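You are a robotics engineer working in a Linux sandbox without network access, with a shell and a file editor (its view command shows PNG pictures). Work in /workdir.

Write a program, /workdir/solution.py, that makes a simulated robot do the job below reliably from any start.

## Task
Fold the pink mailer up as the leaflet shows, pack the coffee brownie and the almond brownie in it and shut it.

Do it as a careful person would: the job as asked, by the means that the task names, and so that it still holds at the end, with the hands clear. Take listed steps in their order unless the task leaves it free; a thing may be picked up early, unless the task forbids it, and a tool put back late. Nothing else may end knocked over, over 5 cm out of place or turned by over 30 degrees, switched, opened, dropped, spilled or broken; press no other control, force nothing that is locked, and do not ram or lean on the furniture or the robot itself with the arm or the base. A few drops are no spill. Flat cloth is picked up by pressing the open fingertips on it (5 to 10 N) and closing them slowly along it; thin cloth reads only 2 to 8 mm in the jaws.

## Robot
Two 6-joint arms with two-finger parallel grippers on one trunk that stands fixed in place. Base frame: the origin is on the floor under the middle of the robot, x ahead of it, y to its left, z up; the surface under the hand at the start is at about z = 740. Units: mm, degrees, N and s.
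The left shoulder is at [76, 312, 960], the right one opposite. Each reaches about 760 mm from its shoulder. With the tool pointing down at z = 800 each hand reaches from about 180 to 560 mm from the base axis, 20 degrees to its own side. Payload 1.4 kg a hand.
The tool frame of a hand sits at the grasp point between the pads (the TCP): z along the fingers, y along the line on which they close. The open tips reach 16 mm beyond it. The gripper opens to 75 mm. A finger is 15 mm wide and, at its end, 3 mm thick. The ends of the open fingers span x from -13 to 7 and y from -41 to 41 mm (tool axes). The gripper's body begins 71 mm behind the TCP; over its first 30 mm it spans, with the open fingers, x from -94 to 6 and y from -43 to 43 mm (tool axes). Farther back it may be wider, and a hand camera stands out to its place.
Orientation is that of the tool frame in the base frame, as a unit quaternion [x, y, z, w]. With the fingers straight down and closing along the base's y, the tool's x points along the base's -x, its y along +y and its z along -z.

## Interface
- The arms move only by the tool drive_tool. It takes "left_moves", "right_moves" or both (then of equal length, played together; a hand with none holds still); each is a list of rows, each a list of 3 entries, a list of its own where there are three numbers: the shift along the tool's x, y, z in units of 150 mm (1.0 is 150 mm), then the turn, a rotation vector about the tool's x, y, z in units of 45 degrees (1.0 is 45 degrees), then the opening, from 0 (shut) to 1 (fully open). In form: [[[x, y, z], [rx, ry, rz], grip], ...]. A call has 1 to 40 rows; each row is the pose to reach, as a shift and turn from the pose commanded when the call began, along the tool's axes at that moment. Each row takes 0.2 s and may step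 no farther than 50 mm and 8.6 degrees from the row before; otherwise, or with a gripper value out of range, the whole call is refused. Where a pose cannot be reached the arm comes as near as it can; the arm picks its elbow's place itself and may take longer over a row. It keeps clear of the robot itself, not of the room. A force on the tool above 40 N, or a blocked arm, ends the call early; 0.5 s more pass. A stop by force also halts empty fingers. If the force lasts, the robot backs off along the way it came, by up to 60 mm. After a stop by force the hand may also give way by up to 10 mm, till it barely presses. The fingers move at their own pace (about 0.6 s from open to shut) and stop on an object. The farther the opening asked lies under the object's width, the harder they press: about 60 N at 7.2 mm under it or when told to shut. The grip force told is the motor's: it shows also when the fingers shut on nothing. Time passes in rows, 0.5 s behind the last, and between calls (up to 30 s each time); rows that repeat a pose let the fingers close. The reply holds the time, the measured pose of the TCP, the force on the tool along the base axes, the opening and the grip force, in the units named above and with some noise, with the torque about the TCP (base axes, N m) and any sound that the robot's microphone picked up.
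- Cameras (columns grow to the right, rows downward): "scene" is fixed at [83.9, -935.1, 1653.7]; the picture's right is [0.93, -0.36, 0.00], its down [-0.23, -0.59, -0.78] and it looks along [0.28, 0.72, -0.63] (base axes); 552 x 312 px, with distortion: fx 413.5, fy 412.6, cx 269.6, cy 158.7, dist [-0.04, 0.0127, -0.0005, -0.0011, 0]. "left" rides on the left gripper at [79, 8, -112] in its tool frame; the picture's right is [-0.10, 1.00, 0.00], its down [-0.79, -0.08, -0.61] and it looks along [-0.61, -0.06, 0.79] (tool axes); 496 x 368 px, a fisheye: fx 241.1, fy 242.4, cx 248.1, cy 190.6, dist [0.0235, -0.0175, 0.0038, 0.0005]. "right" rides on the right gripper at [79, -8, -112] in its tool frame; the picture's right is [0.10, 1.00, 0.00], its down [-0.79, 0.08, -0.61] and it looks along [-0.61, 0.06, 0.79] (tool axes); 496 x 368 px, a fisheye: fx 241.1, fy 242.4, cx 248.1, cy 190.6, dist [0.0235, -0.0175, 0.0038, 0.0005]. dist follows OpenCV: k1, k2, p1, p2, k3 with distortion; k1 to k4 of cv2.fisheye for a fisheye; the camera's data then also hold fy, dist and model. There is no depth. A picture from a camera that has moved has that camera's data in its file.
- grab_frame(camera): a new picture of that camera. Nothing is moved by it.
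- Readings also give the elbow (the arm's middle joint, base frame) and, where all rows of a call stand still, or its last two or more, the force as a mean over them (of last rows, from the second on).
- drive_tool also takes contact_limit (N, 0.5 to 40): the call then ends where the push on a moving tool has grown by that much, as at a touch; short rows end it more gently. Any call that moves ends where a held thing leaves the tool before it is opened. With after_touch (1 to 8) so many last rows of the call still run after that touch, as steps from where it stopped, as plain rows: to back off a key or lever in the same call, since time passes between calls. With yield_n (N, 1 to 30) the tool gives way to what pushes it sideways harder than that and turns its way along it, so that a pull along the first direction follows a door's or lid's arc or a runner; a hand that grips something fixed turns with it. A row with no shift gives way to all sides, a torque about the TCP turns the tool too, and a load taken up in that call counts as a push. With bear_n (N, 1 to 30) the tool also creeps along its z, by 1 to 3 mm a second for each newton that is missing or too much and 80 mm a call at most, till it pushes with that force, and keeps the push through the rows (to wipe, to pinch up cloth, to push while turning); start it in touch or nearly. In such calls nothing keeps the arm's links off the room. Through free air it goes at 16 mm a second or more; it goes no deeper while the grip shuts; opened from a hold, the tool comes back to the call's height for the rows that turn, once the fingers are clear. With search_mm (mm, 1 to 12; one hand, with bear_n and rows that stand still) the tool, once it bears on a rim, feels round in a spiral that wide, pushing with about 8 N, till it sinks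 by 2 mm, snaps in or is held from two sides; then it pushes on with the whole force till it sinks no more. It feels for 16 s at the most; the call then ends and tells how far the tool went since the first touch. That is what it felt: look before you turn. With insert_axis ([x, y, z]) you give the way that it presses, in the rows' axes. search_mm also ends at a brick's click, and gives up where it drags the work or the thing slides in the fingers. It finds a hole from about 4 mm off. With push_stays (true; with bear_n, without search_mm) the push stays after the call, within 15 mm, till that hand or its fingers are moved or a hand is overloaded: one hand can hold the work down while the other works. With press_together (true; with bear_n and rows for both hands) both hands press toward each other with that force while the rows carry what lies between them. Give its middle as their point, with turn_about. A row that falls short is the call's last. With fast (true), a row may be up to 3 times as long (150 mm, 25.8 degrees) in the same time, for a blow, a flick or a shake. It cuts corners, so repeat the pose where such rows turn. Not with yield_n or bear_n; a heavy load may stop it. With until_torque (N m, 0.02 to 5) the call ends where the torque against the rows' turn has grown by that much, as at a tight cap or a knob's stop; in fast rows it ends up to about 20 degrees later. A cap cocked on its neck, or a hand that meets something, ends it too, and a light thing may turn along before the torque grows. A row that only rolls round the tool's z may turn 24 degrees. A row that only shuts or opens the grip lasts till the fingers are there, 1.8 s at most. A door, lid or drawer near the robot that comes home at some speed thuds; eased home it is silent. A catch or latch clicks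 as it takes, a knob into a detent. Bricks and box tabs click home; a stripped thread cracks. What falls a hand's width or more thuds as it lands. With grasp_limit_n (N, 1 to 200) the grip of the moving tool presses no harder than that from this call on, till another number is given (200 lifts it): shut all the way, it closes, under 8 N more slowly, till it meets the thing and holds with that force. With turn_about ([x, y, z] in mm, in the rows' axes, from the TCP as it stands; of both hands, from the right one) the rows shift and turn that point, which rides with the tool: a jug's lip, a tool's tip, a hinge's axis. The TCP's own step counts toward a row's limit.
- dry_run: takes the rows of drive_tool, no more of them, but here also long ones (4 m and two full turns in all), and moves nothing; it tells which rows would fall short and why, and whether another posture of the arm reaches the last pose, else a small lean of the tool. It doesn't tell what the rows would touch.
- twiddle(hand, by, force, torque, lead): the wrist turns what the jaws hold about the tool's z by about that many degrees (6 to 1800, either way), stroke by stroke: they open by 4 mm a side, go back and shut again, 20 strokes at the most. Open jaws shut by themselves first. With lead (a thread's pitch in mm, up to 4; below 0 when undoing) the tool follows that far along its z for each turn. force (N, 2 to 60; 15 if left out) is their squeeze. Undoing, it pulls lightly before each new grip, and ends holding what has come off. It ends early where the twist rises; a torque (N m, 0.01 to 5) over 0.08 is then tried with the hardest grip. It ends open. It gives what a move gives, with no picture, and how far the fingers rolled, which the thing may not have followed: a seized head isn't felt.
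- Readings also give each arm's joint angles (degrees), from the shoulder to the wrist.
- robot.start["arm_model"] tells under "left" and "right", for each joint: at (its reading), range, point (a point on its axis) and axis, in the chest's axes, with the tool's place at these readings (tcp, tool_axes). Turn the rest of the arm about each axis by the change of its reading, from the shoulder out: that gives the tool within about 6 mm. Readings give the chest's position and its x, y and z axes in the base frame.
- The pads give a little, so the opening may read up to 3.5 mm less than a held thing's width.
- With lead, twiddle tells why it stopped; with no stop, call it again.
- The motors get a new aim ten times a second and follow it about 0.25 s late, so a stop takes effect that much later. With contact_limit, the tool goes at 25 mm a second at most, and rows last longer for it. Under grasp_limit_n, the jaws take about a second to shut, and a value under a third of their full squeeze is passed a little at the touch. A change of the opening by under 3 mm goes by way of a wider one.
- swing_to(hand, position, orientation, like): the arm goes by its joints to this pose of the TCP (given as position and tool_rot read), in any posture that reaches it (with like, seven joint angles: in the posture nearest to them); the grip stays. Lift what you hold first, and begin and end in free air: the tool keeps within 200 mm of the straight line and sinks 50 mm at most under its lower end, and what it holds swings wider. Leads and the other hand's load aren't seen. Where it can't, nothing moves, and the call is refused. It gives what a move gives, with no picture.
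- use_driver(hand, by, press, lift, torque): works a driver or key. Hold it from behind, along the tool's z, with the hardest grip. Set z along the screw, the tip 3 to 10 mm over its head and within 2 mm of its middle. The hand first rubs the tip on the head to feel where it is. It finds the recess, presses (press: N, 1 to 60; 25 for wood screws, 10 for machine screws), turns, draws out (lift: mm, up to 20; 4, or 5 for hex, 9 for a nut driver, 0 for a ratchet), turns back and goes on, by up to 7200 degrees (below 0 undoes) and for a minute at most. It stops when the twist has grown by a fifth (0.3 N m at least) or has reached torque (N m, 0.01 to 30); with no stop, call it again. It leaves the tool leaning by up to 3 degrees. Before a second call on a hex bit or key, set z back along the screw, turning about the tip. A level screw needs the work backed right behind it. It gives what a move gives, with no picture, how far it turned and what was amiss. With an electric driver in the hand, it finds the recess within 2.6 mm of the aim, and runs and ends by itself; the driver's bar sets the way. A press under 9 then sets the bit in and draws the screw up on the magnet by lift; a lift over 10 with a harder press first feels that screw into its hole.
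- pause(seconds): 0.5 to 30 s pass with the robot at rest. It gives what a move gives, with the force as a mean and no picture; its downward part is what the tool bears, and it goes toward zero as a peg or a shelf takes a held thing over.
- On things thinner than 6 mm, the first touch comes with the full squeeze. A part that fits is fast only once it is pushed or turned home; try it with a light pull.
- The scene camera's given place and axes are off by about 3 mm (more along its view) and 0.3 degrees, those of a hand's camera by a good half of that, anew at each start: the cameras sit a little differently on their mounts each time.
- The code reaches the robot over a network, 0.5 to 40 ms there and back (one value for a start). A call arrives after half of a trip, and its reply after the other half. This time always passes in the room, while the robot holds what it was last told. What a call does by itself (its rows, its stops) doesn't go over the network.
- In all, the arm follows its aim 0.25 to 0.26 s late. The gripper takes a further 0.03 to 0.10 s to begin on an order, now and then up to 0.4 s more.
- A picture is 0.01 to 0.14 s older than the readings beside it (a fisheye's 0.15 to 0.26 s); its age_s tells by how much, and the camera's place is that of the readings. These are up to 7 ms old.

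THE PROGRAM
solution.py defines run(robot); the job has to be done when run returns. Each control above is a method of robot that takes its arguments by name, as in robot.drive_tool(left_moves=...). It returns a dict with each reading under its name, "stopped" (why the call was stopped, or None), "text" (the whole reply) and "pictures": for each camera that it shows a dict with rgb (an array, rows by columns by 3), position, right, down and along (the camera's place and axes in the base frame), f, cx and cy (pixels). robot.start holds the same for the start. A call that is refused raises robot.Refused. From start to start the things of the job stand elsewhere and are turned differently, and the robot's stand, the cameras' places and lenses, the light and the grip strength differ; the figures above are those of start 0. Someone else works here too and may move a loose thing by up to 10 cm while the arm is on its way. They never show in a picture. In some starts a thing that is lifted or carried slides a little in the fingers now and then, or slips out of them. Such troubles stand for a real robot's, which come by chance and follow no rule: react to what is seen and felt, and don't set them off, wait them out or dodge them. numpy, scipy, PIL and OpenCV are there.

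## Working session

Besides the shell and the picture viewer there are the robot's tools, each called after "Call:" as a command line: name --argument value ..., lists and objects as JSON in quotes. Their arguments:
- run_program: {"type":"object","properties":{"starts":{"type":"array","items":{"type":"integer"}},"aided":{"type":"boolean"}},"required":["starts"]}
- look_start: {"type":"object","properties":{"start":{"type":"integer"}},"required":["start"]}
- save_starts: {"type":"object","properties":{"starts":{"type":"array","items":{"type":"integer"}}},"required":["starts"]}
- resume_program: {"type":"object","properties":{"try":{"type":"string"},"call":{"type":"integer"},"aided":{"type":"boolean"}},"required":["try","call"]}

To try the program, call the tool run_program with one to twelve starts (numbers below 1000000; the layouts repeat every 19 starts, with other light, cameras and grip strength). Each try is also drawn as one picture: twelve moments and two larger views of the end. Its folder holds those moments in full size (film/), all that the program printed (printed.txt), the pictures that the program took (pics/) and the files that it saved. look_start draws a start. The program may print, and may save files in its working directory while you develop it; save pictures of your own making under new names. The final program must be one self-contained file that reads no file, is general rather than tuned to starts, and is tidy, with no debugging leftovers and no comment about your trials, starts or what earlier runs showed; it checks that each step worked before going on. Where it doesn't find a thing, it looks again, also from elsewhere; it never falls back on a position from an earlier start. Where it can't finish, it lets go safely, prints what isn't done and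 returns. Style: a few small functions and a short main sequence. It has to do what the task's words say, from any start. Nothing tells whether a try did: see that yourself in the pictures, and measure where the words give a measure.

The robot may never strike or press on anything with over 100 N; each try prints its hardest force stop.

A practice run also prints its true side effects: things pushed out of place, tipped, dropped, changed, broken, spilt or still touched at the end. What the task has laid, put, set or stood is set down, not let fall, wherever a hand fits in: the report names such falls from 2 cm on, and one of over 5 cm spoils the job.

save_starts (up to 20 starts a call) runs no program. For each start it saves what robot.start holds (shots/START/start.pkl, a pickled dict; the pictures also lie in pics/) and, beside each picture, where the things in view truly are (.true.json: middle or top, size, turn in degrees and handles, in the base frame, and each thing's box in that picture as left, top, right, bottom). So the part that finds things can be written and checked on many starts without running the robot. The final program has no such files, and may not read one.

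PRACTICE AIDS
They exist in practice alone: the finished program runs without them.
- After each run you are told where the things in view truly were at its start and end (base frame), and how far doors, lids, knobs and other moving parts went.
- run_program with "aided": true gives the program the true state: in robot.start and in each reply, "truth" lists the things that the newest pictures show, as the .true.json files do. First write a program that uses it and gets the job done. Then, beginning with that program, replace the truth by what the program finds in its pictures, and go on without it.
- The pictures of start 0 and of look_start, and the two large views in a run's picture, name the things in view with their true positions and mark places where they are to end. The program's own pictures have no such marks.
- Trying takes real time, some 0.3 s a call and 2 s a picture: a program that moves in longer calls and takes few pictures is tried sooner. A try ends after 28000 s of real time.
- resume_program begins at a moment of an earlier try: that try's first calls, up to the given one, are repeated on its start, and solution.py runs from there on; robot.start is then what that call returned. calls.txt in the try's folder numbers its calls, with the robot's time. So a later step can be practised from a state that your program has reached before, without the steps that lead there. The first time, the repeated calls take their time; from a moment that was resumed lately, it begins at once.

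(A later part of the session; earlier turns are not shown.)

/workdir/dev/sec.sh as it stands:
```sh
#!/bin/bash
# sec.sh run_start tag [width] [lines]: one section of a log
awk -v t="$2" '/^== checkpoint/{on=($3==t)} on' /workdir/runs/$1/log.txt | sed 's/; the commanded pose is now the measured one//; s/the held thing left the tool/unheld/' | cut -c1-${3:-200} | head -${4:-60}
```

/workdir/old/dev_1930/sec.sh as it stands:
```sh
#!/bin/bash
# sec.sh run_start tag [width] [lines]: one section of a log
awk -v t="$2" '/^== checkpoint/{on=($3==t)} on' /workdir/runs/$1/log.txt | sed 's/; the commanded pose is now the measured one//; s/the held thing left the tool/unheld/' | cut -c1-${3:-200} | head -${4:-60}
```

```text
start 5: the program ran to its end; ended at 1339 s after 673 calls; force stops 1, the hardest at 40 N; side effects: post box lid is still touched; post box flap is still touched; picture: runs/049_start5/film.png
truly, at the start (base frame, mm): pink mailer middle [449.0, 18.0, 741.0], turned 162.0 degrees; coffee brownie middle [590.0, 251.0, 750.0], turned -153.0 degrees; pink mailer inside top [448.0, 15.0, 743.0], turned 162.0 degrees; almond brownie middle [445.0, -410.0, 750.0], turned 100.0 degrees; pink mailer right lid wing middle [286.0, -123.0, 741.0], turned to 0.0 degrees (shut 90.0, open 0.0); pink mailer lid middle [391.0, -157.0, 741.0], turned to -0.0 degrees (shut 90.0, open 0.0); pink mailer tuck flap middle [364.0, -240.0, 741.0], turned to -0.0 degrees (shut 90.0, open 0.0); pink mailer right back ear middle [304.0, -30.0, 741.0], turned to 0.0 degrees (shut 90.0, open 0.0); pink mailer back wall middle [420.0, -70.0, 741.0], turned to -0.0 degrees (shut 90.0, open 0.0); pink mailer left lid wing middle [496.0, -192.0, 741.0],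 turned to 0.0 degrees (shut 90.0, open 0.0); pink mailer right outer wall middle [326.0, 59.0, 741.0], turned to -0.0 degrees (shut 90.0, open 0.0); pink mailer right wall top middle [293.0, 70.0, 741.0], turned to 0.0 degrees (shut 90.0, open 0.0); pink mailer right inner wall middle [260.0, 81.0, 741.0], turned to -0.0 degrees (shut 90.0, open 0.0); pink mailer left back ear middle [537.0, -107.0, 741.0], turned to 0.0 degrees (shut 90.0, open 0.0); pink mailer right front ear middle [362.0, 144.0, 741.0], turned to -0.0 degrees (shut 90.0, open 0.0); pink mailer left outer wall middle [573.0, -23.0, 741.0], turned to 0.0 degrees (shut 90.0, open 0.0)
truly, at the end (base frame, mm): pink mailer middle [400.0, -132.0, 813.0], turned -92.0 degrees; coffee brownie middle [376.0, -124.0, 821.0], turned 89.0 degrees; pink mailer inside top [403.0, -132.0, 815.0], turned -92.0 degrees; almond brownie middle [429.0, -142.0, 830.0], turned -91.0 degrees; pink mailer tuck flap middle [425.0, -190.0, 1000.0], turned to 93.3 degrees (shut 90.0, open 0.0); pink mailer lid middle [450.0, -173.0, 944.0], turned to -13.5 degrees (shut 90.0, open 0.0); pink mailer right lid wing middle [430.0, -271.0, 915.0], turned to 50.0 degrees (shut 90.0, open 0.0); pink mailer back wall middle [453.0, -147.0, 857.0], turned to 86.1 degrees (shut 90.0, open 0.0); pink mailer left lid wing middle [435.0, -76.0, 976.0], turned to 51.0 degrees (shut 90.0, open 0.0); pink mailer right wall top middle [382.0, -240.0, 843.0], turned to 93.8 degrees (shut 90.0, open 0.0); pink mailer right back ear middle [424.0, -235.0, 823.0], turned to 89.5 degrees (shut 90.0, open 0.0); pink mailer right inner wall middle [390.0, -228.0, 815.0], turned to 85.5 degrees (shut 90.0, open 0.0); pink mailer left wall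 top middle [386.0, -58.0, 899.0], turned to 94.8 degrees (shut 90.0, open 0.0); pink mailer right outer wall middle [389.0, -234.0, 813.0], turned to 89.5 degrees (shut 90.0, open 0.0); pink mailer left inner wall middle [394.0, -53.0, 869.0], turned to 84.5 degrees (shut 90.0, open 0.0); pink mailer front wall middle [330.0, -134.0, 827.0], turned to 85.3 degrees (shut 90.0, open 0.0)
truly, parts that move: pink mailer right lid wing turns from 90 (shut) to 0 (open) degrees: 0 at the start, -1.6 to 97.2 on the way, 50 at the end; pink mailer lid turns from 90 (shut) to 0 (open) degrees: -0 at the start, -15.4 to 42.8 on the way, -13.5 at the end; pink mailer tuck flap turns from 90 (shut) to 0 (open) degrees: -0 at the start, -2.6 to 143.8 on the way, 93.3 at the end; pink mailer right back ear turns from 90 (shut) to 0 (open) degrees: 0 at the start, -0.8 to 172 on the way, 89.5 at the end; pink mailer back wall turns from 90 (shut) to 0 (open) degrees: -0 at the start, -0 to 130.4 on the way, 86.1 at the end; pink mailer left lid wing turns from 90 (shut) to 0 (open) degrees: 0 at the start, -0.2 to 94 on the way, 51 at the end; pink mailer right outer wall turns from 90 (shut) to 0 (open) degrees: -0 at the start, -0.1 to 90.5 on the way, 89.5 at the end; pink mailer right wall top turns from 90 (shut) to 0 (open) degrees: 0 at the start, -1.8 to 93.8 on the way, 93.8 at the end

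start 6: the program ran to its end; ended at 1007 s after 483 calls; force stops 5, the hardest at 40 N; side effects: none; picture: runs/049_start6/film.png
truly, at the start (base frame, mm): pink mailer middle [459.0, 5.0, 741.0], turned -90.0 degrees; coffee brownie middle [455.0, 380.0, 750.0], turned -159.0 degrees; pink mailer inside top [463.0, 5.0, 743.0], turned -90.0 degrees; almond brownie middle [607.0, -328.0, 750.0], turned -67.0 degrees; pink mailer left front ear middle [368.0, 128.0, 741.0], turned to -0.0 degrees (shut 90.0, open 0.0); pink mailer left inner wall middle [460.0, 204.0, 741.0], turned to 0.0 degrees (shut 90.0, open 0.0); pink mailer left wall top middle [460.0, 170.0, 741.0], turned to 0.0 degrees (shut 90.0, open 0.0); pink mailer left outer wall middle [459.0, 135.0, 741.0], turned to 0.0 degrees (shut 90.0, open 0.0); pink mailer front wall middle [366.0, 6.0, 741.0], turned to 0.0 degrees (shut 90.0, open 0.0); pink mailer left back ear middle [551.0, 127.0, 741.0], turned to 0.0 degrees (shut 90.0, open 0.0); pink mailer back wall middle [552.0, 5.0, 741.0], turned to -0.0 degrees (shut 90.0, open 0.0); pink mailer right front ear middle [366.0, -117.0, 741.0], turned to -0.0 degrees (shut 90.0, open 0.0); pink mailer left lid wing middle [645.0, 115.0, 741.0], turned to 0.0 degrees (shut 90.0, open 0.0); pink mailer right outer wall middle [458.0, -125.0, 741.0], turned to 0.0 degrees (shut 90.0, open 0.0); pink mailer right inner wall middle [458.0, -194.0, 741.0], turned to 0.0 degrees (shut 90.0, open 0.0); pink mailer lid middle [643.0, 4.0, 741.0], turned to -0.0 degrees (shut 90.0, open 0.0)
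truly, at the end (base frame, mm): pink mailer middle [565.0, 42.0, 742.0], turned -146.0 degrees; coffee brownie middle [371.0, 440.0, 750.0], turned 180.0 degrees; pink mailer inside top [568.0, 39.0, 743.0], turned -146.0 degrees; pink mailer right wall top middle [438.0, -44.0, 776.0], turned to 56.8 degrees (shut 90.0, open 0.0); pink mailer right inner wall middle [462.0, -28.0, 788.0], turned to 76.7 degrees (shut 90.0, open 0.0); pink mailer right lid wing middle [561.0, -148.0, 823.0], turned to 0.8 degrees (shut 90.0, open 0.0); pink mailer right back ear middle [526.0, -64.0, 782.0], turned to 96.4 degrees (shut 90.0, open 0.0); pink mailer right outer wall middle [461.0, -28.0, 757.0], turned to 28.9 degrees (shut 90.0, open 0.0); pink mailer right front ear middle [462.0, 34.0, 781.0], turned to 100.5 degrees (shut 90.0, open 0.0); pink mailer front wall middle [523.0, 105.0, 769.0], turned to 63.4 degrees (shut 90.0, open 0.0); pink mailer lid middle [652.0, -86.0, 822.0], turned to -0.8 degrees (shut 90.0, open 0.0); pink mailer left front ear middle [619.0, 140.0, 781.0], turned to 81.3 degrees (shut 90.0, open 0.0); pink mailer tuck flap middle [689.0, -141.0, 879.0], turned to -0.2 degrees (shut 90.0, open 0.0); pink mailer back wall middle [613.0, -29.0, 762.0], turned to 41.2 degrees (shut 90.0, open 0.0); pink mailer left outer wall middle [673.0, 115.0, 747.0], turned to 9.6 degrees (shut 90.0, open 0.0); pink mailer left back ear middle [686.0, 44.0, 782.0], turned to 77.3 degrees (shut 90.0, open 0.0)
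truly, parts that move: pink mailer left front ear turns from 90 (shut) to 0 (open) degrees: -0 at the start, -14.6 to 172 on the way, 81.3 at the end; pink mailer left inner wall turns from 90 (shut) to 0 (open) degrees: 0 at the start, 0 to 14.4 on the way, 12.8 at the end; pink mailer left wall top turns from 90 (shut) to 0 (open) degrees: 0 at the start, -2.8 to 0.6 on the way, -1.2 at the end; pink mailer left outer wall turns from 90 (shut) to 0 (open) degrees: 0 at the start, -0.3 to 53.1 on the way, 9.6 at the end; pink mailer front wall turns from 90 (shut) to 0 (open) degrees: 0 at the start, -0.1 to 142 on the way, 63.4 at the end; pink mailer left back ear turns from 90 (shut) to 0 (open) degrees: 0 at the start, 0 to 152.4 on the way, 77.3 at the end; pink mailer back wall turns from 90 (shut) to 0 (open) degrees: -0 at the start, -0 to 129.4 on the way, 41.2 at the end; pink mailer right front ear turns from 90 (shut) to 0 (open) degrees: -0 at the start, -14.6 to 172 on the way, 100.5 at the end
NotDone('the left side wall did not click home')

start 7: the program ran to its end; ended at 1000 s after 489 calls; force stops 0; side effects: none; picture: runs/049_start7/film.png
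truly, at the start (base frame, mm): pink mailer middle [331.0, 7.0, 741.0], turned -101.0 degrees; coffee brownie middle [500.0, 230.0, 750.0], turned -65.0 degrees; pink mailer inside top [335.0, 6.0, 743.0], turned -101.0 degrees; almond brownie middle [292.0, -304.0, 750.0], turned -6.0 degrees; pink mailer right wall top middle [300.0, -155.0, 741.0], turned to 0.0 degrees (shut 90.0, open 0.0); pink mailer right inner wall middle [294.0, -188.0, 741.0], turned to 0.0 degrees (shut 90.0, open 0.0); pink mailer right outer wall middle [307.0, -120.0, 741.0], turned to 0.0 degrees (shut 90.0, open 0.0); pink mailer right front ear middle [218.0, -96.0, 741.0], turned to -0.0 degrees (shut 90.0, open 0.0); pink mailer right back ear middle [398.0, -130.0, 741.0], turned to 0.0 degrees (shut 90.0, open 0.0); pink mailer front wall middle [240.0, 25.0, 741.0], turned to 0.0 degrees (shut 90.0, open 0.0); pink mailer back wall middle [423.0, -10.0, 741.0], turned to -0.0 degrees (shut 90.0, open 0.0); pink mailer right lid wing middle [493.0, -136.0, 741.0], turned to 0.0 degrees (shut 90.0, open 0.0); pink mailer lid middle [513.0, -28.0, 741.0], turned to -0.0 degrees (shut 90.0, open 0.0); pink mailer left inner wall middle [369.0, 203.0, 741.0], turned to 0.0 degrees (shut 90.0, open 0.0); pink mailer left wall top middle [362.0, 169.0, 741.0], turned to 0.0 degrees (shut 90.0, open 0.0); pink mailer left outer wall middle [356.0, 135.0, 741.0], turned to 0.0 degrees (shut 90.0, open 0.0)
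truly, at the end (base frame, mm): pink mailer right wall top middle [441.0, -103.0, 805.0], turned to 82.4 degrees (shut 90.0, open 0.0); pink mailer left wall top middle [474.0, 85.0, 805.0], turned to 81.5 degrees (shut 90.0, open 0.0); pink mailer right lid wing middle [450.0, -96.0, 779.0], turned to 88.6 degrees (shut 90.0, open 0.0); pink mailer right outer wall middle [441.0, -106.0, 773.0], turned to 89.6 degrees (shut 90.0, open 0.0); pink mailer right inner wall middle [442.0, -99.0, 774.0], turned to 97.3 degrees (shut 90.0, open 0.0); pink mailer right front ear middle [405.0, -96.0, 774.0], turned to 89.5 degrees (shut 90.0, open 0.0); pink mailer left front ear middle [437.0, 91.0, 774.0], turned to 89.5 degrees (shut 90.0, open 0.0); pink mailer left outer wall middle [474.0, 88.0, 773.0], turned to 89.6 degrees (shut 90.0, open 0.0); pink mailer left lid wing middle [479.0, 76.0, 779.0], turned to 89.0 degrees (shut 90.0, open 0.0); pink mailer left inner wall middle [473.0, 81.0, 775.0], turned to 97.8 degrees (shut 90.0, open 0.0); pink mailer lid middle [464.0, -10.0, 802.0], turned to 97.2 degrees (shut 90.0, open 0.0); pink mailer front wall middle [394.0, 2.0, 773.0], turned to 84.0 degrees (shut 90.0, open 0.0); pink mailer tuck flap middle [403.0, 0.0, 772.0], turned to 81.6 degrees (shut 90.0, open 0.0); pink mailer back wall middle [521.0, -20.0, 773.0], turned to 85.0 degrees (shut 90.0, open 0.0); leaflet middle [736.0, 12.0, 873.0], turned -93.0 degrees
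truly, parts that move: pink mailer right wall top turns from 90 (shut) to 0 (open) degrees: 0 at the start, -1.4 to 83.3 on the way, 82.4 at the end; pink mailer right inner wall turns from 90 (shut) to 0 (open) degrees: 0 at the start, 0 to 140 on the way, 97.3 at the end; pink mailer right outer wall turns from 90 (shut) to 0 (open) degrees: 0 at the start, -0.1 to 90.5 on the way, 89.6 at the end; pink mailer right front ear turns from 90 (shut) to 0 (open) degrees: -0 at the start, -10.9 to 171 on the way, 89.5 at the end; pink mailer right back ear turns from 90 (shut) to 0 (open) degrees: 0 at the start, 0 to 172 on the way, 89.5 at the end; pink mailer front wall turns from 90 (shut) to 0 (open) degrees: 0 at the start, 0 to 140.3 on the way, 84 at the end; pink mailer back wall turns from 90 (shut) to 0 (open) degrees: -0 at the start, -0 to 128.9 on the way, 85 at the end; pink mailer right lid wing turns from 90 (shut) to 0 (open) degrees: 0 at the start, -1.6 to 92.6 on the way, 88.6 at the end

start 8: the program ran to its end; ended at 1050 s after 448 calls; force stops 0; side effects: none; picture: runs/049_start8/film.png
truly, at the start (base frame, mm): pink mailer middle [425.0, 100.0, 741.0], turned -96.0 degrees; coffee brownie middle [547.0, 496.0, 750.0], turned -178.0 degrees; pink mailer inside top [429.0, 99.0, 743.0], turned -96.0 degrees; almond brownie middle [453.0, -261.0, 750.0], turned 38.0 degrees; pink mailer left front ear middle [346.0, 231.0, 741.0], turned to -0.0 degrees (shut 90.0, open 0.0); pink mailer left inner wall middle [445.0, 298.0, 741.0], turned to 0.0 degrees (shut 90.0, open 0.0); pink mailer left wall top middle [442.0, 264.0, 741.0], turned to 0.0 degrees (shut 90.0, open 0.0); pink mailer right inner wall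 middle [404.0, -98.0, 741.0], turned to 0.0 degrees (shut 90.0, open 0.0); pink mailer left outer wall middle [438.0, 229.0, 741.0], turned to 0.0 degrees (shut 90.0, open 0.0); pink mailer right wall top middle [407.0, -64.0, 741.0], turned to 0.0 degrees (shut 90.0, open 0.0)
truly, at the end (base frame, mm): pink mailer middle [469.0, -7.0, 742.0], turned -84.0 degrees; coffee brownie middle [547.0, 496.0, 750.0], turned -178.0 degrees; pink mailer inside top [473.0, -7.0, 743.0], turned -84.0 degrees; almond brownie middle [379.0, -453.0, 750.0], turned 0.0 degrees; pink mailer right inner wall middle [486.0, -170.0, 786.0], turned to 79.1 degrees (shut 90.0, open 0.0); pink mailer right front ear middle [436.0, -114.0, 777.0], turned to 72.2 degrees (shut 90.0, open 0.0); pink mailer left front ear middle [417.0, 85.0, 778.0], turned to 85.6 degrees (shut 90.0, open 0.0); pink mailer left lid wing middle [591.0, 116.0, 843.0], turned to 0.7 degrees (shut 90.0, open 0.0); pink mailer left back ear middle [516.0, 101.0, 781.0], turned to 73.5 degrees (shut 90.0, open 0.0); pink mailer left inner wall middle [450.0, 190.0, 749.0], turned to 15.7 degrees (shut 90.0, open 0.0); pink mailer right back ear middle [535.0, -100.0, 782.0], turned to 82.6 degrees (shut 90.0, open 0.0); pink mailer right outer wall middle [482.0, -136.0, 747.0], turned to 10.4 degrees (shut 90.0, open 0.0); pink mailer left wall top middle [453.0, 157.0, 742.0], turned to -0.8 degrees (shut 90.0, open 0.0); pink mailer left outer wall middle [456.0, 122.0, 742.0], turned to 0.0 degrees (shut 90.0, open 0.0); pink mailer right lid wing middle [613.0, -104.0, 843.0], turned to 0.3 degrees (shut 90.0, open 0.0); pink mailer front wall middle [400.0, -14.0, 772.0], turned to 75.3 degrees (shut 90.0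, open 0.0)
truly, parts that move: pink mailer left front ear turns from 90 (shut) to 0 (open) degrees: -0 at the start, -11 to 165.4 on the way, 85.6 at the end; pink mailer left inner wall turns from 90 (shut) to 0 (open) degrees: 0 at the start, 0 to 45.6 on the way, 15.7 at the end; pink mailer left wall top turns from 90 (shut) to 0 (open) degrees: 0 at the start, -1.6 to 1.1 on the way, -0.8 at the end; pink mailer right inner wall turns from 90 (shut) to 0 (open) degrees: 0 at the start, 0 to 145.1 on the way, 79.1 at the end; pink mailer left outer wall turns from 90 (shut) to 0 (open) degrees: 0 at the start, -1 to 0.8 on the way, 0 at the end; pink mailer right wall top turns from 90 (shut) to 0 (open) degrees: 0 at the start, -1.7 to 13.5 on the way, 5.9 at the end; pink mailer front wall turns from 90 (shut) to 0 (open) degrees: 0 at the start, 0 to 140.3 on the way, 75.3 at the end; pink mailer left back ear turns from 90 (shut) to 0 (open) degrees: 0 at the start, 0 to 154.4 on the way, 73.5 at the end
NotDone('the right side wall did not click home')

start 9: the program ran to its end; ended at 1059 s after 522 calls; force stops 1, the hardest at 40 N; side effects: none; picture: runs/049_start9/film.png
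truly, at the start (base frame, mm): pink mailer middle [249.0, 32.0, 741.0], turned -97.0 degrees; coffee brownie middle [300.0, 433.0, 750.0], turned 175.0 degrees; pink mailer inside top [253.0, 32.0, 743.0], turned -97.0 degrees; almond brownie middle [431.0, -300.0, 750.0], turned 26.0 degrees; pink mailer left back ear middle [354.0, 143.0, 741.0], turned to 0.0 degrees (shut 90.0, open 0.0); pink mailer left inner wall middle [272.0, 230.0, 741.0], turned to 0.0 degrees (shut 90.0, open 0.0); pink mailer left wall top middle [268.0, 196.0, 741.0], turned to 0.0 degrees (shut 90.0, open 0.0); pink mailer left outer wall middle [264.0, 162.0, 741.0], turned to 0.0 degrees (shut 90.0, open 0.0); pink mailer right outer wall middle [234.0, -97.0, 741.0], turned to 0.0 degrees (shut 90.0, open 0.0); pink mailer right back ear middle [326.0, -100.0, 741.0], turned to 0.0 degrees (shut 90.0, open 0.0); pink mailer right wall top middle [230.0, -131.0, 741.0], turned to 0.0 degrees (shut 90.0, open 0.0); pink mailer back wall middle [342.0, 22.0, 741.0], turned to -0.0 degrees (shut 90.0, open 0.0); pink mailer right inner wall middle [226.0, -165.0, 741.0], turned to 0.0 degrees (shut 90.0, open 0.0); pink mailer left lid wing middle [446.0, 121.0, 741.0], turned to 0.0 degrees (shut 90.0, open 0.0); pink mailer right front ear middle [144.0, -79.0, 741.0], turned to -0.0 degrees (shut 90.0, open 0.0); pink mailer front wall middle [157.0, 43.0, 741.0], turned to 0.0 degrees (shut 90.0, open 0.0)
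truly, at the end (base frame, mm): pink mailer middle [465.0, 186.0, 741.0], turned -76.0 degrees; coffee brownie middle [385.0, 443.0, 750.0], turned 180.0 degrees; pink mailer inside top [469.0, 187.0, 743.0], turned -76.0 degrees; almond brownie middle [381.0, -446.0, 750.0], turned -1.0 degrees; pink mailer front wall middle [389.0, 168.0, 768.0], turned to 56.9 degrees (shut 90.0, open 0.0); pink mailer left front ear middle [377.0, 284.0, 777.0], turned to 41.6 degrees (shut 90.0, open 0.0); pink mailer lid middle [595.0, 218.0, 841.0], turned to -0.7 degrees (shut 90.0, open 0.0); pink mailer left back ear middle [498.0, 305.0, 780.0], turned to 62.6 degrees (shut 90.0, open 0.0); pink mailer left lid wing middle [570.0, 325.0, 842.0], turned to 1.0 degrees (shut 90.0, open 0.0); pink mailer right front ear middle [434.0, 81.0, 782.0], turned to 90.0 degrees (shut 90.0, open 0.0); pink mailer right inner wall middle [498.0, 49.0, 824.0], turned to 23.2 degrees (shut 90.0, open 0.0); pink mailer tuck flap middle [646.0, 230.0, 911.0], turned to -0.0 degrees (shut 90.0, open 0.0); pink mailer back wall middle [543.0, 205.0, 767.0], turned to 54.3 degrees (shut 90.0, open 0.0); pink mailer right back ear middle [542.0, 108.0, 782.0], turned to 91.5 degrees (shut 90.0, open 0.0); pink mailer left outer wall middle [435.0, 313.0, 742.0], turned to 0.4 degrees (shut 90.0, open 0.0); pink mailer right wall top middle [499.0, 48.0, 790.0], turned to 25.5 degrees (shut 90.0, open 0.0)
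truly, parts that move: pink mailer left back ear turns from 90 (shut) to 0 (open) degrees: 0 at the start, -3 to 154.2 on the way, 62.6 at the end; pink mailer left inner wall turns from 90 (shut) to 0 (open) degrees: 0 at the start, 0 to 46 on the way, 15.3 at the end; pink mailer left wall top turns from 90 (shut) to 0 (open) degrees: 0 at the start, -1.7 to 0.9 on the way, -0.1 at the end; pink mailer left outer wall turns from 90 (shut) to 0 (open) degrees: 0 at the start, -0.9 to 13.7 on the way, 0.4 at the end; pink mailer right outer wall turns from 90 (shut) to 0 (open) degrees: 0 at the start, -0.1 to 93.6 on the way, 45.7 at the end; pink mailer right back ear turns from 90 (shut) to 0 (open) degrees: 0 at the start, -3.2 to 172 on the way, 91.5 at the end; pink mailer right wall top turns from 90 (shut) to 0 (open) degrees: 0 at the start, -8.9 to 51 on the way, 25.5 at the end; pink mailer back wall turns from 90 (shut) to 0 (open) degrees: -0 at the start, -0 to 137.3 on the way, 54.3 at the end
NotDone('the right side wall did not click home')

start 12: the program ran to its end; ended at 1134 s after 555 calls; force stops 0; side effects: none; picture: runs/049_start12/film.png
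truly, at the start (base frame, mm): pink mailer middle [337.0, -119.0, 741.0], turned -9.0 degrees; coffee brownie middle [323.0, 410.0, 750.0], turned -45.0 degrees; pink mailer inside top [338.0, -115.0, 743.0], turned -9.0 degrees; almond brownie middle [318.0, -401.0, 750.0], turned 97.0 degrees; pink mailer front wall middle [323.0, -211.0, 741.0], turned to 0.0 degrees (shut 90.0, open 0.0); pink mailer left front ear middle [202.0, -190.0, 741.0], turned to -0.0 degrees (shut 90.0, open 0.0); pink mailer right front ear middle [444.0, -229.0, 741.0], turned to -0.0 degrees (shut 90.0, open 0.0); pink mailer left outer wall middle [209.0, -99.0, 741.0], turned to 0.0 degrees (shut 90.0, open 0.0); pink mailer right outer wall middle [466.0, -140.0, 741.0], turned to 0.0 degrees (shut 90.0, open 0.0); pink mailer left wall top middle [175.0, -93.0, 741.0], turned to 0.0 degrees (shut 90.0, open 0.0); pink mailer right wall top middle [500.0, -145.0, 741.0], turned to 0.0 degrees (shut 90.0, open 0.0); pink mailer back wall middle [352.0, -27.0, 741.0], turned to -0.0 degrees (shut 90.0, open 0.0); pink mailer left inner wall middle [141.0, -88.0, 741.0], turned to 0.0 degrees (shut 90.0, open 0.0); pink mailer right inner wall middle [534.0, -151.0, 741.0], turned to 0.0 degrees (shut 90.0, open 0.0); pink mailer left back ear middle [231.0, -9.0, 741.0], turned to 0.0 degrees (shut 90.0, open 0.0); pink mailer right back ear middle [473.0, -48.0, 741.0], turned to 0.0 degrees (shut 90.0, open 0.0)
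truly, at the end (base frame, mm): pink mailer left wall top middle [428.0, 83.0, 805.0], turned to 78.2 degrees (shut 90.0, open 0.0); pink mailer right wall top middle [452.0, -106.0, 805.0], turned to 81.3 degrees (shut 90.0, open 0.0); pink mailer left lid wing middle [433.0, 76.0, 779.0], turned to 89.0 degrees (shut 90.0, open 0.0); pink mailer left outer wall middle [427.0, 86.0, 773.0], turned to 89.6 degrees (shut 90.0, open 0.0); pink mailer left inner wall middle [428.0, 79.0, 775.0], turned to 101.0 degrees (shut 90.0, open 0.0); pink mailer left front ear middle [391.0, 78.0, 774.0], turned to 89.5 degrees (shut 90.0, open 0.0); pink mailer right front ear middle [414.0, -111.0, 774.0], turned to 89.5 degrees (shut 90.0, open 0.0); pink mailer right lid wing middle [455.0, -98.0, 779.0], turned to 88.8 degrees (shut 90.0, open 0.0); pink mailer right outer wall middle [452.0, -109.0, 773.0], turned to 89.6 degrees (shut 90.0, open 0.0); pink mailer right inner wall middle [451.0, -103.0, 775.0], turned to 98.2 degrees (shut 90.0, open 0.0); pink mailer lid middle [444.0, -11.0, 802.0], turned to 94.6 degrees (shut 90.0, open 0.0); pink mailer tuck flap middle [383.0, -19.0, 772.0], turned to 84.5 degrees (shut 90.0, open 0.0); pink mailer front wall middle [375.0, -20.0, 773.0], turned to 84.0 degrees (shut 90.0, open 0.0); pink mailer back wall middle [502.0, -4.0, 773.0], turned to 87.6 degrees (shut 90.0, open 0.0); leaflet middle [701.0, -41.0, 873.0], turned -86.0 degrees
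truly, parts that move: pink mailer front wall turns from 90 (shut) to 0 (open) degrees: 0 at the start, 0 to 139.6 on the way, 84 at the end; pink mailer left front ear turns from 90 (shut) to 0 (open) degrees: -0 at the start, -9.6 to 170.5 on the way, 89.5 at the end; pink mailer right front ear turns from 90 (shut) to 0 (open) degrees: -0 at the start, -9.6 to 172 on the way, 89.5 at the end; pink mailer left outer wall turns from 90 (shut) to 0 (open) degrees: 0 at the start, -0.1 to 90.6 on the way, 89.6 at the end; pink mailer right outer wall turns from 90 (shut) to 0 (open) degrees: 0 at the start, -0.1 to 90.4 on the way, 89.6 at the end; pink mailer left wall top turns from 90 (shut) to 0 (open) degrees: 0 at the start, -1.8 to 79.8 on the way, 78.2 at the end; pink mailer right wall top turns from 90 (shut) to 0 (open) degrees: 0 at the start, -1.8 to 84.2 on the way, 81.3 at the end; pink mailer back wall turns from 90 (shut) to 0 (open) degrees: -0 at the start, -0 to 135.6 on the way, 87.6 at the end

start 13: the program ran to its end; ended at 1338 s after 597 calls; force stops 3, the hardest at 40 N; side effects: none; picture: runs/049_start13/film.png
truly, at the start (base frame, mm): pink mailer middle [454.0, 100.0, 741.0], turned -154.0 degrees; coffee brownie middle [322.0, 466.0, 750.0], turned 129.0 degrees; pink mailer inside top [456.0, 96.0, 743.0], turned -154.0 degrees; almond brownie middle [392.0, -272.0, 750.0], turned -20.0 degrees; pink mailer front wall middle [413.0, 183.0, 741.0], turned to 0.0 degrees (shut 90.0, open 0.0); pink mailer right inner wall middle [275.0, 12.0, 741.0], turned to 0.0 degrees (shut 90.0, open 0.0); pink mailer right wall top middle [306.0, 27.0, 741.0], turned to 0.0 degrees (shut 90.0, open 0.0);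 pink mailer right front ear middle [304.0, 128.0, 741.0], turned to -0.0 degrees (shut 90.0, open 0.0); pink mailer right back ear middle [385.0, -37.0, 741.0], turned to 0.0 degrees (shut 90.0, open 0.0); pink mailer right outer wall middle [337.0, 42.0, 741.0], turned to 0.0 degrees (shut 90.0, open 0.0); pink mailer left front ear middle [523.0, 236.0, 741.0], turned to -0.0 degrees (shut 90.0, open 0.0); pink mailer right lid wing middle [437.0, -115.0, 741.0], turned to 0.0 degrees (shut 90.0, open 0.0); pink mailer left outer wall middle [571.0, 157.0, 741.0], turned to 0.0 degrees (shut 90.0, open 0.0); pink mailer back wall middle [495.0, 16.0, 741.0], turned to -0.0 degrees (shut 90.0, open 0.0); pink mailer left wall top middle [602.0, 173.0, 741.0], turned to 0.0 degrees (shut 90.0, open 0.0); pink mailer lid middle [536.0, -66.0, 741.0], turned to -0.0 degrees (shut 90.0, open 0.0)
truly, at the end (base frame, mm): pink mailer middle [456.0, 9.0, 741.0], turned -100.0 degrees; coffee brownie middle [322.0, 466.0, 750.0], turned 129.0 degrees; pink mailer inside top [460.0, 8.0, 743.0], turned -100.0 degrees; almond brownie middle [389.0, -442.0, 750.0], turned 0.0 degrees; pink mailer right lid wing middle [510.0, -113.0, 865.0], turned to -0.5 degrees (shut 90.0, open 0.0); pink mailer left lid wing middle [549.0, 104.0, 865.0], turned to 0.0 degrees (shut 90.0, open 0.0); pink mailer right wall top middle [439.0, -85.0, 805.0], turned to 87.6 degrees (shut 90.0, open 0.0); pink mailer tuck flap middle [538.0, -6.0, 951.0], turned to -0.7 degrees (shut 90.0, open 0.0); pink mailer left inner wall middle [485.0, 167.0, 780.0], turned to 21.8 degrees (shut 90.0, open 0.0); pink mailer left front ear middle [441.0, 111.0, 771.0], turned to 83.6 degrees (shut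 90.0, open 0.0); pink mailer right outer wall middle [439.0, -88.0, 773.0], turned to 89.6 degrees (shut 90.0, open 0.0); pink mailer right inner wall middle [440.0, -81.0, 774.0], turned to 91.8 degrees (shut 90.0, open 0.0); pink mailer lid middle [529.0, -5.0, 864.0], turned to -0.3 degrees (shut 90.0, open 0.0); pink mailer right back ear middle [476.0, -92.0, 774.0], turned to 89.5 degrees (shut 90.0, open 0.0); pink mailer left back ear middle [516.0, 108.0, 774.0], turned to 60.9 degrees (shut 90.0, open 0.0); pink mailer left wall top middle [485.0, 168.0, 746.0], turned to 72.4 degrees (shut 90.0, open 0.0)
truly, parts that move: pink mailer front wall turns from 90 (shut) to 0 (open) degrees: 0 at the start, 0 to 141.6 on the way, 91.2 at the end; pink mailer right inner wall turns from 90 (shut) to 0 (open) degrees: 0 at the start, 0 to 114.1 on the way, 91.8 at the end; pink mailer right wall top turns from 90 (shut) to 0 (open) degrees: 0 at the start, -2.1 to 89.1 on the way, 87.6 at the end; pink mailer right front ear turns from 90 (shut) to 0 (open) degrees: -0 at the start, -13.8 to 169.5 on the way, 89.6 at the end; pink mailer right back ear turns from 90 (shut) to 0 (open) degrees: 0 at the start, 0 to 172 on the way, 89.5 at the end; pink mailer right outer wall turns from 90 (shut) to 0 (open) degrees: 0 at the start, -0.2 to 90.4 on the way, 89.6 at the end; pink mailer left front ear turns from 90 (shut) to 0 (open) degrees: -0 at the start, -13.8 to 170.7 on the way, 83.6 at the end; pink mailer right lid wing turns from 90 (shut) to 0 (open) degrees: 0 at the start, -0.7 to 1.4 on the way, -0.5 at the end
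NotDone('the left side wall did not click home')

start 16: the program ran to its end; ended at 1032 s after 451 calls; force stops 0; side effects: none; picture: runs/049_start16/film.png
truly, at the start (base frame, mm): pink mailer middle [463.0, 158.0, 741.0], turned -84.0 degrees; coffee brownie middle [456.0, 499.0, 750.0], turned 53.0 degrees; pink mailer inside top [467.0, 158.0, 743.0], turned -84.0 degrees; almond brownie middle [698.0, -103.0, 750.0], turned 130.0 degrees; pink mailer left front ear middle [360.0, 270.0, 741.0], turned to -0.0 degrees (shut 90.0, open 0.0); pink mailer left inner wall middle [443.0, 356.0, 741.0], turned to 0.0 degrees (shut 90.0, open 0.0); pink mailer left wall top middle [447.0, 322.0, 741.0], turned to 0.0 degrees (shut 90.0, open 0.0); pink mailer left outer wall middle [450.0, 287.0, 741.0], turned to 0.0 degrees (shut 90.0, open 0.0); pink mailer front wall middle [371.0, 149.0, 741.0], turned to 0.0 degrees (shut 90.0, open 0.0); pink mailer left back ear middle [542.0, 289.0, 741.0], turned to 0.0 degrees (shut 90.0, open 0.0); pink mailer back wall middle [556.0, 167.0, 741.0], turned to -0.0 degrees (shut 90.0, open 0.0); pink mailer left lid wing middle [636.0, 286.0, 741.0], turned to 0.0 degrees (shut 90.0, open 0.0); pink mailer right front ear middle [384.0, 27.0, 741.0], turned to -0.0 degrees (shut 90.0, open 0.0); pink mailer right outer wall middle [476.0, 28.0, 741.0], turned to 0.0 degrees (shut 90.0, open 0.0); pink mailer lid middle [647.0, 176.0, 741.0], turned to -0.0 degrees (shut 90.0, open 0.0); pink mailer right wall top middle [479.0, -6.0, 741.0], turned to 0.0 degrees (shut 90.0, open 0.0)
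truly, at the end (base frame, mm): pink mailer middle [449.0, 222.0, 741.0], turned -91.0 degrees; coffee brownie middle [457.0, 503.0, 750.0], turned 53.0 degrees; pink mailer inside top [453.0, 222.0, 743.0], turned -91.0 degrees; almond brownie middle [376.0, -445.0, 750.0], turned -178.0 degrees; pink mailer right inner wall middle [447.0, 95.0, 829.0], turned to 12.4 degrees (shut 90.0, open 0.0); pink mailer right front ear middle [395.0, 129.0, 781.0], turned to 90.3 degrees (shut 90.0, open 0.0); pink mailer front wall middle [373.0, 224.0, 769.0], turned to 61.1 degrees (shut 90.0, open 0.0); pink mailer right wall top middle [446.0, 87.0, 796.0], turned to 38.2 degrees (shut 90.0, open 0.0); pink mailer lid middle [586.0, 219.0, 839.0], turned to -0.5 degrees (shut 90.0, open 0.0); pink mailer right back ear middle [505.0, 126.0, 782.0], turned to 89.7 degrees (shut 90.0, open 0.0); pink mailer right outer wall middle [447.0, 105.0, 767.0], turned to 54.0 degrees (shut 90.0, open 0.0); pink mailer right lid wing middle [584.0, 109.0, 840.0], turned to 0.1 degrees (shut 90.0, open 0.0); pink mailer tuck flap middle [640.0, 218.0, 908.0], turned to -0.9 degrees (shut 90.0, open 0.0); pink mailer back wall middle [530.0, 220.0, 767.0], turned to 52.6 degrees (shut 90.0, open 0.0); pink mailer left back ear middle [510.0, 321.0, 782.0], turned to 79.0 degrees (shut 90.0, open 0.0); pink mailer left front ear middle [385.0, 344.0, 773.0], turned to 21.6 degrees (shut 90.0, open 0.0)
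truly, parts that move: pink mailer left front ear turns from 90 (shut) to 0 (open) degrees: -0 at the start, -12.3 to 169.8 on the way, 21.6 at the end; pink mailer left inner wall turns from 90 (shut) to 0 (open) degrees: 0 at the start, 0 to 45.9 on the way, 15.4 at the end; pink mailer left wall top turns from 90 (shut) to 0 (open) degrees: 0 at the start, -2.1 to 1 on the way, 0.4 at the end; pink mailer left outer wall turns from 90 (shut) to 0 (open) degrees: 0 at the start, -0.2 to 13.9 on the way, 0 at the end; pink mailer front wall turns from 90 (shut) to 0 (open) degrees: 0 at the start, 0 to 140.9 on the way, 61.1 at the end; pink mailer left back ear turns from 90 (shut) to 0 (open) degrees: 0 at the start, 0 to 152 on the way, 79 at the end; pink mailer back wall turns from 90 (shut) to 0 (open) degrees: -0 at the start, -0 to 131.4 on the way, 52.6 at the end; pink mailer left lid wing turns from 90 (shut) to 0 (open) degrees: 0 at the start, 0 to 1.7 on the way, 1.1 at the end
NotDone('the right side wall did not click home')

start 18: the program ran to its end; ended at 1033 s after 493 calls; force stops 1, the hardest at 40 N; side effects: none; picture: runs/049_start18/film.png
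truly, at the start (base frame, mm): pink mailer middle [282.0, -2.0, 741.0], turned -55.0 degrees; coffee brownie middle [220.0, 457.0, 750.0], turned 1.0 degrees; pink mailer inside top [286.0, 0.0, 743.0], turned -55.0 degrees; almond brownie middle [238.0, -272.0, 750.0], turned -27.0 degrees; pink mailer front wall middle [206.0, -55.0, 741.0], turned to 0.0 degrees (shut 90.0, open 0.0); pink mailer right front ear middle [277.0, -155.0, 741.0], turned to -0.0 degrees (shut 90.0, open 0.0); pink mailer right outer wall middle [357.0, -109.0, 741.0], turned to 0.0 degrees (shut 90.0, open 0.0); pink mailer back wall middle [359.0, 51.0, 741.0], turned to -0.0 degrees (shut 90.0, open 0.0); pink mailer right wall top middle [376.0, -138.0, 741.0], turned to 0.0 degrees (shut 90.0, open 0.0); pink mailer right back ear middle [428.0, -51.0, 741.0], turned to 0.0 degrees (shut 90.0, open 0.0); pink mailer left front ear middle [137.0, 46.0, 741.0], turned to -0.0 degrees (shut 90.0, open 0.0); pink mailer left outer wall middle [208.0, 104.0, 741.0], turned to 0.0 degrees (shut 90.0, open 0.0); pink mailer right inner wall middle [396.0, -166.0, 741.0], turned to 0.0 degrees (shut 90.0, open 0.0); pink mailer left wall top middle [188.0, 133.0, 741.0], turned to 0.0 degrees (shut 90.0, open 0.0); pink mailer left back ear middle [288.0, 150.0, 741.0], turned to 0.0 degrees (shut 90.0, open 0.0); pink mailer lid middle [434.0, 103.0, 741.0], turned to -0.0 degrees (shut 90.0, open 0.0)
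truly, at the end (base frame, mm): pink mailer middle [433.0, 344.0, 748.0], turned -82.0 degrees; pink mailer inside top [437.0, 345.0, 750.0], turned -82.0 degrees; almond brownie middle [463.0, -463.0, 750.0], turned -3.0 degrees; pink mailer right inner wall middle [458.0, 179.0, 809.0], turned to 9.7 degrees (shut 90.0, open 0.0); pink mailer right front ear middle [396.0, 240.0, 782.0], turned to 89.8 degrees (shut 90.0, open 0.0); pink mailer right lid wing middle [567.0, 246.0, 851.0], turned to 0.2 degrees (shut 90.0, open 0.0); pink mailer right wall top middle [456.0, 192.0, 777.0], turned to 27.8 degrees (shut 90.0, open 0.0); pink mailer right back ear middle [498.0, 255.0, 781.0], turned to 89.3 degrees (shut 90.0, open 0.0); pink mailer right outer wall middle [452.0, 220.0, 758.0], turned to 34.6 degrees (shut 90.0, open 0.0); pink mailer lid middle [551.0, 355.0, 857.0], turned to -0.1 degrees (shut 90.0, open 0.0); pink mailer tuck flap middle [591.0, 355.0, 935.0], turned to 1.0 degrees (shut 90.0, open 0.0); pink mailer front wall middle [357.0, 331.0, 776.0], turned to 60.0 degrees (shut 90.0, open 0.0); pink mailer back wall middle [509.0, 354.0, 776.0], turned to 63.3 degrees (shut 90.0, open 0.0); pink mailer left front ear middle [364.0, 438.0, 795.0], turned to 67.7 degrees (shut 90.0, open 0.0); pink mailer left lid wing middle [534.0, 463.0, 866.0], turned to 1.1 degrees (shut 90.0, open 0.0); pink mailer left back ear middle [471.0, 455.0, 793.0], turned to 63.9 degrees (shut 90.0, open 0.0)
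truly, parts that move: pink mailer front wall turns from 90 (shut) to 0 (open) degrees: 0 at the start, 0 to 141.8 on the way, 60 at the end; pink mailer right front ear turns from 90 (shut) to 0 (open) degrees: -0 at the start, -14.1 to 172 on the way, 89.8 at the end; pink mailer right outer wall turns from 90 (shut) to 0 (open) degrees: 0 at the start, -0.3 to 83.2 on the way, 34.6 at the end; pink mailer back wall turns from 90 (shut) to 0 (open) degrees: -0 at the start, -0 to 135.7 on the way, 63.3 at the end; pink mailer right wall top turns from 90 (shut) to 0 (open) degrees: 0 at the start, -9.9 to 54.2 on the way, 27.8 at the end; pink mailer right back ear turns from 90 (shut) to 0 (open) degrees: 0 at the start, -1.5 to 171.4 on the way, 89.3 at the end; pink mailer left front ear turns from 90 (shut) to 0 (open) degrees: -0 at the start, -14.1 to 165.4 on the way, 67.7 at the end; pink mailer left outer wall turns from 90 (shut) to 0 (open) degrees: 0 at the start, -0.1 to 13.9 on the way, 11.9 at the end
NotDone('the right side wall did not click home')
```

```bash
cd /workdir; for s in 2 8 9 16 18; do echo == $s; dev/sec.sh 049_start$s turn_ears 150 60 | grep "fit" | tail -1; dev/sec.sh 049_start$s raise_sides 170 10 | tail -9 | grep -v "ear free"; done
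```

```text
== 2
#340 fit 0.99 0.6s true(434,-1,-90) err(-1.2,1.2,-0.5) Rfe=90[85] Rbe=82[88] Ri=15 Lfe=90[86] Lbe=81[85] Li=15
#345 landed: Rfe=90 Rbe=82 | l tip(-99,75,64) off(-2,1,-3) F(0,-1,-5) g62 | r tip(97,-52,68) off(-1,5,1) F(0,-1,-6) g0
#346 squared:  | l tip(-102,25,59) off(-4,-2,2) F(3,1,-14) g62 | r tip(97,-30,61) off(1,-2,3) F(-2,3,-14) g0
#348 pressed:  | l tip(-102,-8,57) off(-4,-4,1) F(3,2,-22) g48 | r tip(167,-22,110) off(1,6,4) F(-1,-1,-1) g0
#353 back ear top:  | r tip(56,49,50) off(-4,4,7) F(-1,3,-1) g0
  #360 t=743.6 ['the left forearm leant on something, up to 9 N'] @ roll_side:9<raise_side:9<raise_sides:1
#360 rolled:  | l tip(-117,-8,57) off(-19,-4,0) F(10,3,-26) g48 | r tip(117,30,22) off(27,6,-3) F(-6,-2,-2) g17
  #361 t=745.4 ['the right forearm leant on something, up to 10 N'] @ lock_side:2<raise_side:10<raise_sides:1
  #362 t=747.7 ['the left forearm leant on something, up to 7 N'] @ press_rim:3<lock_side:3<raise_side:10
== 8
#282 fit 0.98 0.4s true(433,3,-92) err(-1.0,0.5,-0.3) Rfe=90[86] Rbe=79[85] Ri=15 Lfe=86 Lbe=80[86] Li=15
#286 landed: Rfe=90 Rbe=79 | l tip(-99,75,64) off(-2,0,-2) F(0,0,-5) g62 | r tip(96,-55,68) off(0,2,1) F(0,0,-6) g0
#287 squared:  | l tip(-102,25,57) off(-4,-2,2) F(3,0,-14) g62 | r tip(95,-31,61) off(0,-2,3) F(-1,3,-14) g0
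#289 pressed:  | l tip(-101,-10,56) off(-4,-5,0) F(3,2,-22) g49 | r tip(165,-25,107) off(0,4,1) F(0,-1,0) g0
#292 back ear top:  | r tip(56,51,54) off(-5,5,10) F(-2,4,-3) g0
  #297 t=630.9 ['the left forearm leant on something, up to 10 N'] @ roll_side:9<raise_side:9<raise_sides:1
#297 rolled:  | l tip(-109,-9,56) off(-11,-5,0) F(6,3,-24) g48 | r tip(70,25,29) off(-19,1,5) F(1,-1,-1) g17
#299 rim 7 14 0:  | r tip(83,-37,69) off(-12,5,3) F(4,-3,-11) g8
#300 rim 10.2 25 -2:  | r tip(84,-40,66) off(-11,2,0) F(4,-2,-21) g10
== 9
#409 fit 0.99 0.6s true(432,1,-88) err(0.1,0.4,-0.6) Rfe=90[85] Rbe=80[85] Ri=15 Lfe=87 Lbe=80[85] Li=15
#415 landed: Rfe=90 Rbe=80 | l tip(-99,75,64) off(-2,2,-2) F(0,-1,-5) g62 | r tip(96,-47,68) off(-2,6,2) F(1,-2,-5) g0
#416 squared:  | l tip(-103,26,58) off(-5,-1,2) F(3,0,-14) g61 | r tip(96,-26,60) off(0,2,3) F(-1,2,-12) g0
#418 pressed:  | l tip(-103,-8,56) off(-5,-4,0) F(3,2,-22) g48 | r tip(166,-24,107) off(0,5,1) F(0,-1,0) g0
#421 back ear top:  | r tip(55,50,50) off(-5,5,7) F(0,2,0) g0
  #428 t=817.6 ['the left forearm leant on something, up to 12 N'] @ roll_side:9<raise_side:9<raise_sides:1
#428 rolled:  | l tip(-117,-7,56) off(-19,-3,0) F(10,3,-26) g48 | r tip(120,25,16) off(30,1,-8) F(-6,-2,-1) g17
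  #429 t=819.4 ['the left forearm leant on something, up to 10 N'] @ lock_side:2<raise_side:10<raise_sides:1
  #430 t=821.5 ['the left forearm leant on something, up to 12 N'] @ press_rim:3<lock_side:3<raise_side:10
== 16
#312 fit 0.98 0.6s true(434,3,-92) err(-1.5,0.6,-0.2) Rfe=91[85] Rbe=80[85] Ri=15 Lfe=89[85] Lbe=79[84] Li=15
#317 landed: Rfe=91 Rbe=80 | l tip(-98,78,64) off(0,2,-2) F(-1,-1,-5) g62 | r tip(95,-54,70) off(-2,4,2) F(1,-1,-6) g0
#318 squared:  | l tip(-101,25,57) off(-3,-2,1) F(2,0,-13) g62 | r tip(96,-26,61) off(1,3,4) F(-2,2,-13) g0
#320 pressed:  | l tip(-101,-10,55) off(-3,-5,0) F(2,2,-22) g48 | r tip(167,-24,108) off(1,6,2) F(0,-1,0) g0
#322 back ear top:  | r tip(58,52,49) off(-1,8,7) F(0,1,0) g0
  #330 t=701.1 ['the left forearm leant on something, up to 9 N'] @ roll_side:9<raise_side:9<raise_sides:1
#330 rolled:  | l tip(-119,-10,55) off(-21,-6,-1) F(11,4,-27) g48 | r tip(114,26,19) off(25,2,-5) F(-6,0,-4) g17
  #331 t=702.9 ['the left forearm leant on something, up to 9 N'] @ lock_side:2<raise_side:10<raise_sides:1
  #332 t=705.0 ['the left forearm leant on something, up to 8 N'] @ press_rim:3<lock_side:3<raise_side:10
== 18
#381 fit 0.99 0.5s true(434,-3,-90) err(-2.7,0.7,-0.1) Rfe=91[86] Rbe=80[85] Ri=15 Lfe=87 Lbe=82[86] Li=14
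#385 landed: Rfe=91 Rbe=80 | l tip(-99,77,63) off(-2,2,-2) F(0,-1,-5) g62 | r tip(96,-56,68) off(-1,4,0) F(1,-1,-5) g0
#386 squared:  | l tip(-102,29,60) off(-5,2,3) F(3,-1,-14) g62 | r tip(98,-28,60) off(2,0,2) F(-2,2,-13) g0
#388 pressed:  | l tip(-101,-4,59) off(-5,-1,2) F(3,1,-22) g49 | r tip(167,-28,106) off(1,0,0) F(-1,0,0) g0
#391 back ear top:  | r tip(60,50,51) off(0,5,7) F(-3,4,-3) g0
  #399 t=783.8 ['the left forearm leant on something, up to 10 N'] @ roll_side:9<raise_side:9<raise_sides:1
#399 rolled:  | l tip(-117,-3,57) off(-21,0,0) F(10,2,-25) g48 | r tip(119,17,10) off(30,-7,-15) F(-6,0,-1) g17
  #400 t=785.6 ['the right forearm leant on something, up to 9 N'] @ lock_side:2<raise_side:10<raise_sides:1
  #401 t=787.9 ['the left forearm leant on something, up to 8 N'] @ press_rim:3<lock_side:3<raise_side:10
```

```bash
cd /workdir; ls runs/049_start2/film runs/049_start16/film runs/049_start9/film runs/049_start18/film| tr '\n' ' '; for s in 0 5 6 7 12 13; do echo == $s; dev/sec.sh 049_start$s raise_sides 170 10 | grep -E "rolled|leant|STOP"; done; sed -n '353,361p' runs/049_start2/calls.txt | cut -c1-150
```

```text
runs/049_start16/film: 00_0s.png 01_35s.png 02_80s.png 03_124s.png 04_178s.png 05_254s.png 06_320s.png 07_447s.png 08_616s.png 09_764s.png 10_893s.png 11_1032s.png  runs/049_start18/film: 00_0s.png 01_33s.png 02_79s.png 03_116s.png 04_162s.png 05_233s.png 06_359s.png 07_501s.png 08_658s.png 09_776s.png 10_910s.png 11_1033s.png  runs/049_start2/film: 00_0s.png 01_37s.png 02_78s.png 03_106s.png 04_148s.png 05_217s.png 06_300s.png 07_414s.png 08_586s.png 09_688s.png 10_806s.png 11_939s.png  runs/049_start9/film: 00_0s.png 01_35s.png 02_68s.png 03_120s.png 04_170s.png 05_242s.png 06_335s.png 07_468s.png 08_622s.png 09_778s.png 10_910s.png 11_1059s.png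 == 0
  #380 STOPPED stopped in row 31 (right hand): unheld @ roll_side:9<raise_side:9<raise_sides:1
#381 rolled:  | r tip(86,36,37) off(-3,12,13) F(-3,0,-5) g17
  #384 STOPPED stopped in row 10 (right hand): the force on the tool passed its limit at 40 N (the readings are from after th @ press_rim:3<lock_side:6<raise_side:10
== 5
  #487 STOPPED stopped in row 31 (right hand): unheld @ roll_side:9<raise_side:9<raise_sides:1
#488 rolled:  | r tip(89,42,46) off(-2,17,21) F(-3,1,-7) g18
== 6
  #365 STOPPED stopped in row 32 (right hand): unheld @ roll_side:9<raise_side:9<raise_sides:1
  #365 t=740.6 ['the left forearm leant on something, up to 7 N'] @ roll_side:9<raise_side:9<raise_sides:1
#366 rolled:  | r tip(84,24,35) off(-6,0,10) F(-4,7,-12) g18
== 7
  #335 STOPPED stopped in row 31 (right hand): unheld @ roll_side:9<raise_side:9<raise_sides:1
  #335 t=680.9 ['the left forearm leant on something, up to 5 N'] @ roll_side:9<raise_side:9<raise_sides:1
#336 rolled:  | l tip(-107,-9,57) off(-10,-5,0) F(5,3,-24) g48 | r tip(72,39,49) off(-18,16,25) F(-2,4,-11) g18
== 12
  #387 STOPPED stopped in row 31 (right hand): unheld @ roll_side:9<raise_side:9<raise_sides:1
#388 rolled:  | l tip(-105,-2,57) off(-8,2,1) F(4,1,-23) g47 | r tip(84,36,40) off(-5,12,15) F(-3,2,-7) g16
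  #389 STOPPED stopped in row 3 (right hand): unheld @ lock_side:2<raise_side:10<raise_sides:1
  #390 STOPPED stopped in row 5 (right hand): unheld @ lock_side:2<raise_side:10<raise_sides:1
== 13
  #397 STOPPED stopped in row 5 (right hand): the force on the tool passed its limit at 40 N (the readings are from after the @ roll_side:9<raise_side:9<raise_sides:1
353 725.3 s drive_tool
354 729.4 s drive_tool
355 731.8 s drive_tool
356 732.6 s drive_tool
357 733.6 s drive_tool
358 735.5 s drive_tool
359 736.4 s drive_tool
360 743.6 s drive_tool
361 745.4 s drive_tool
```

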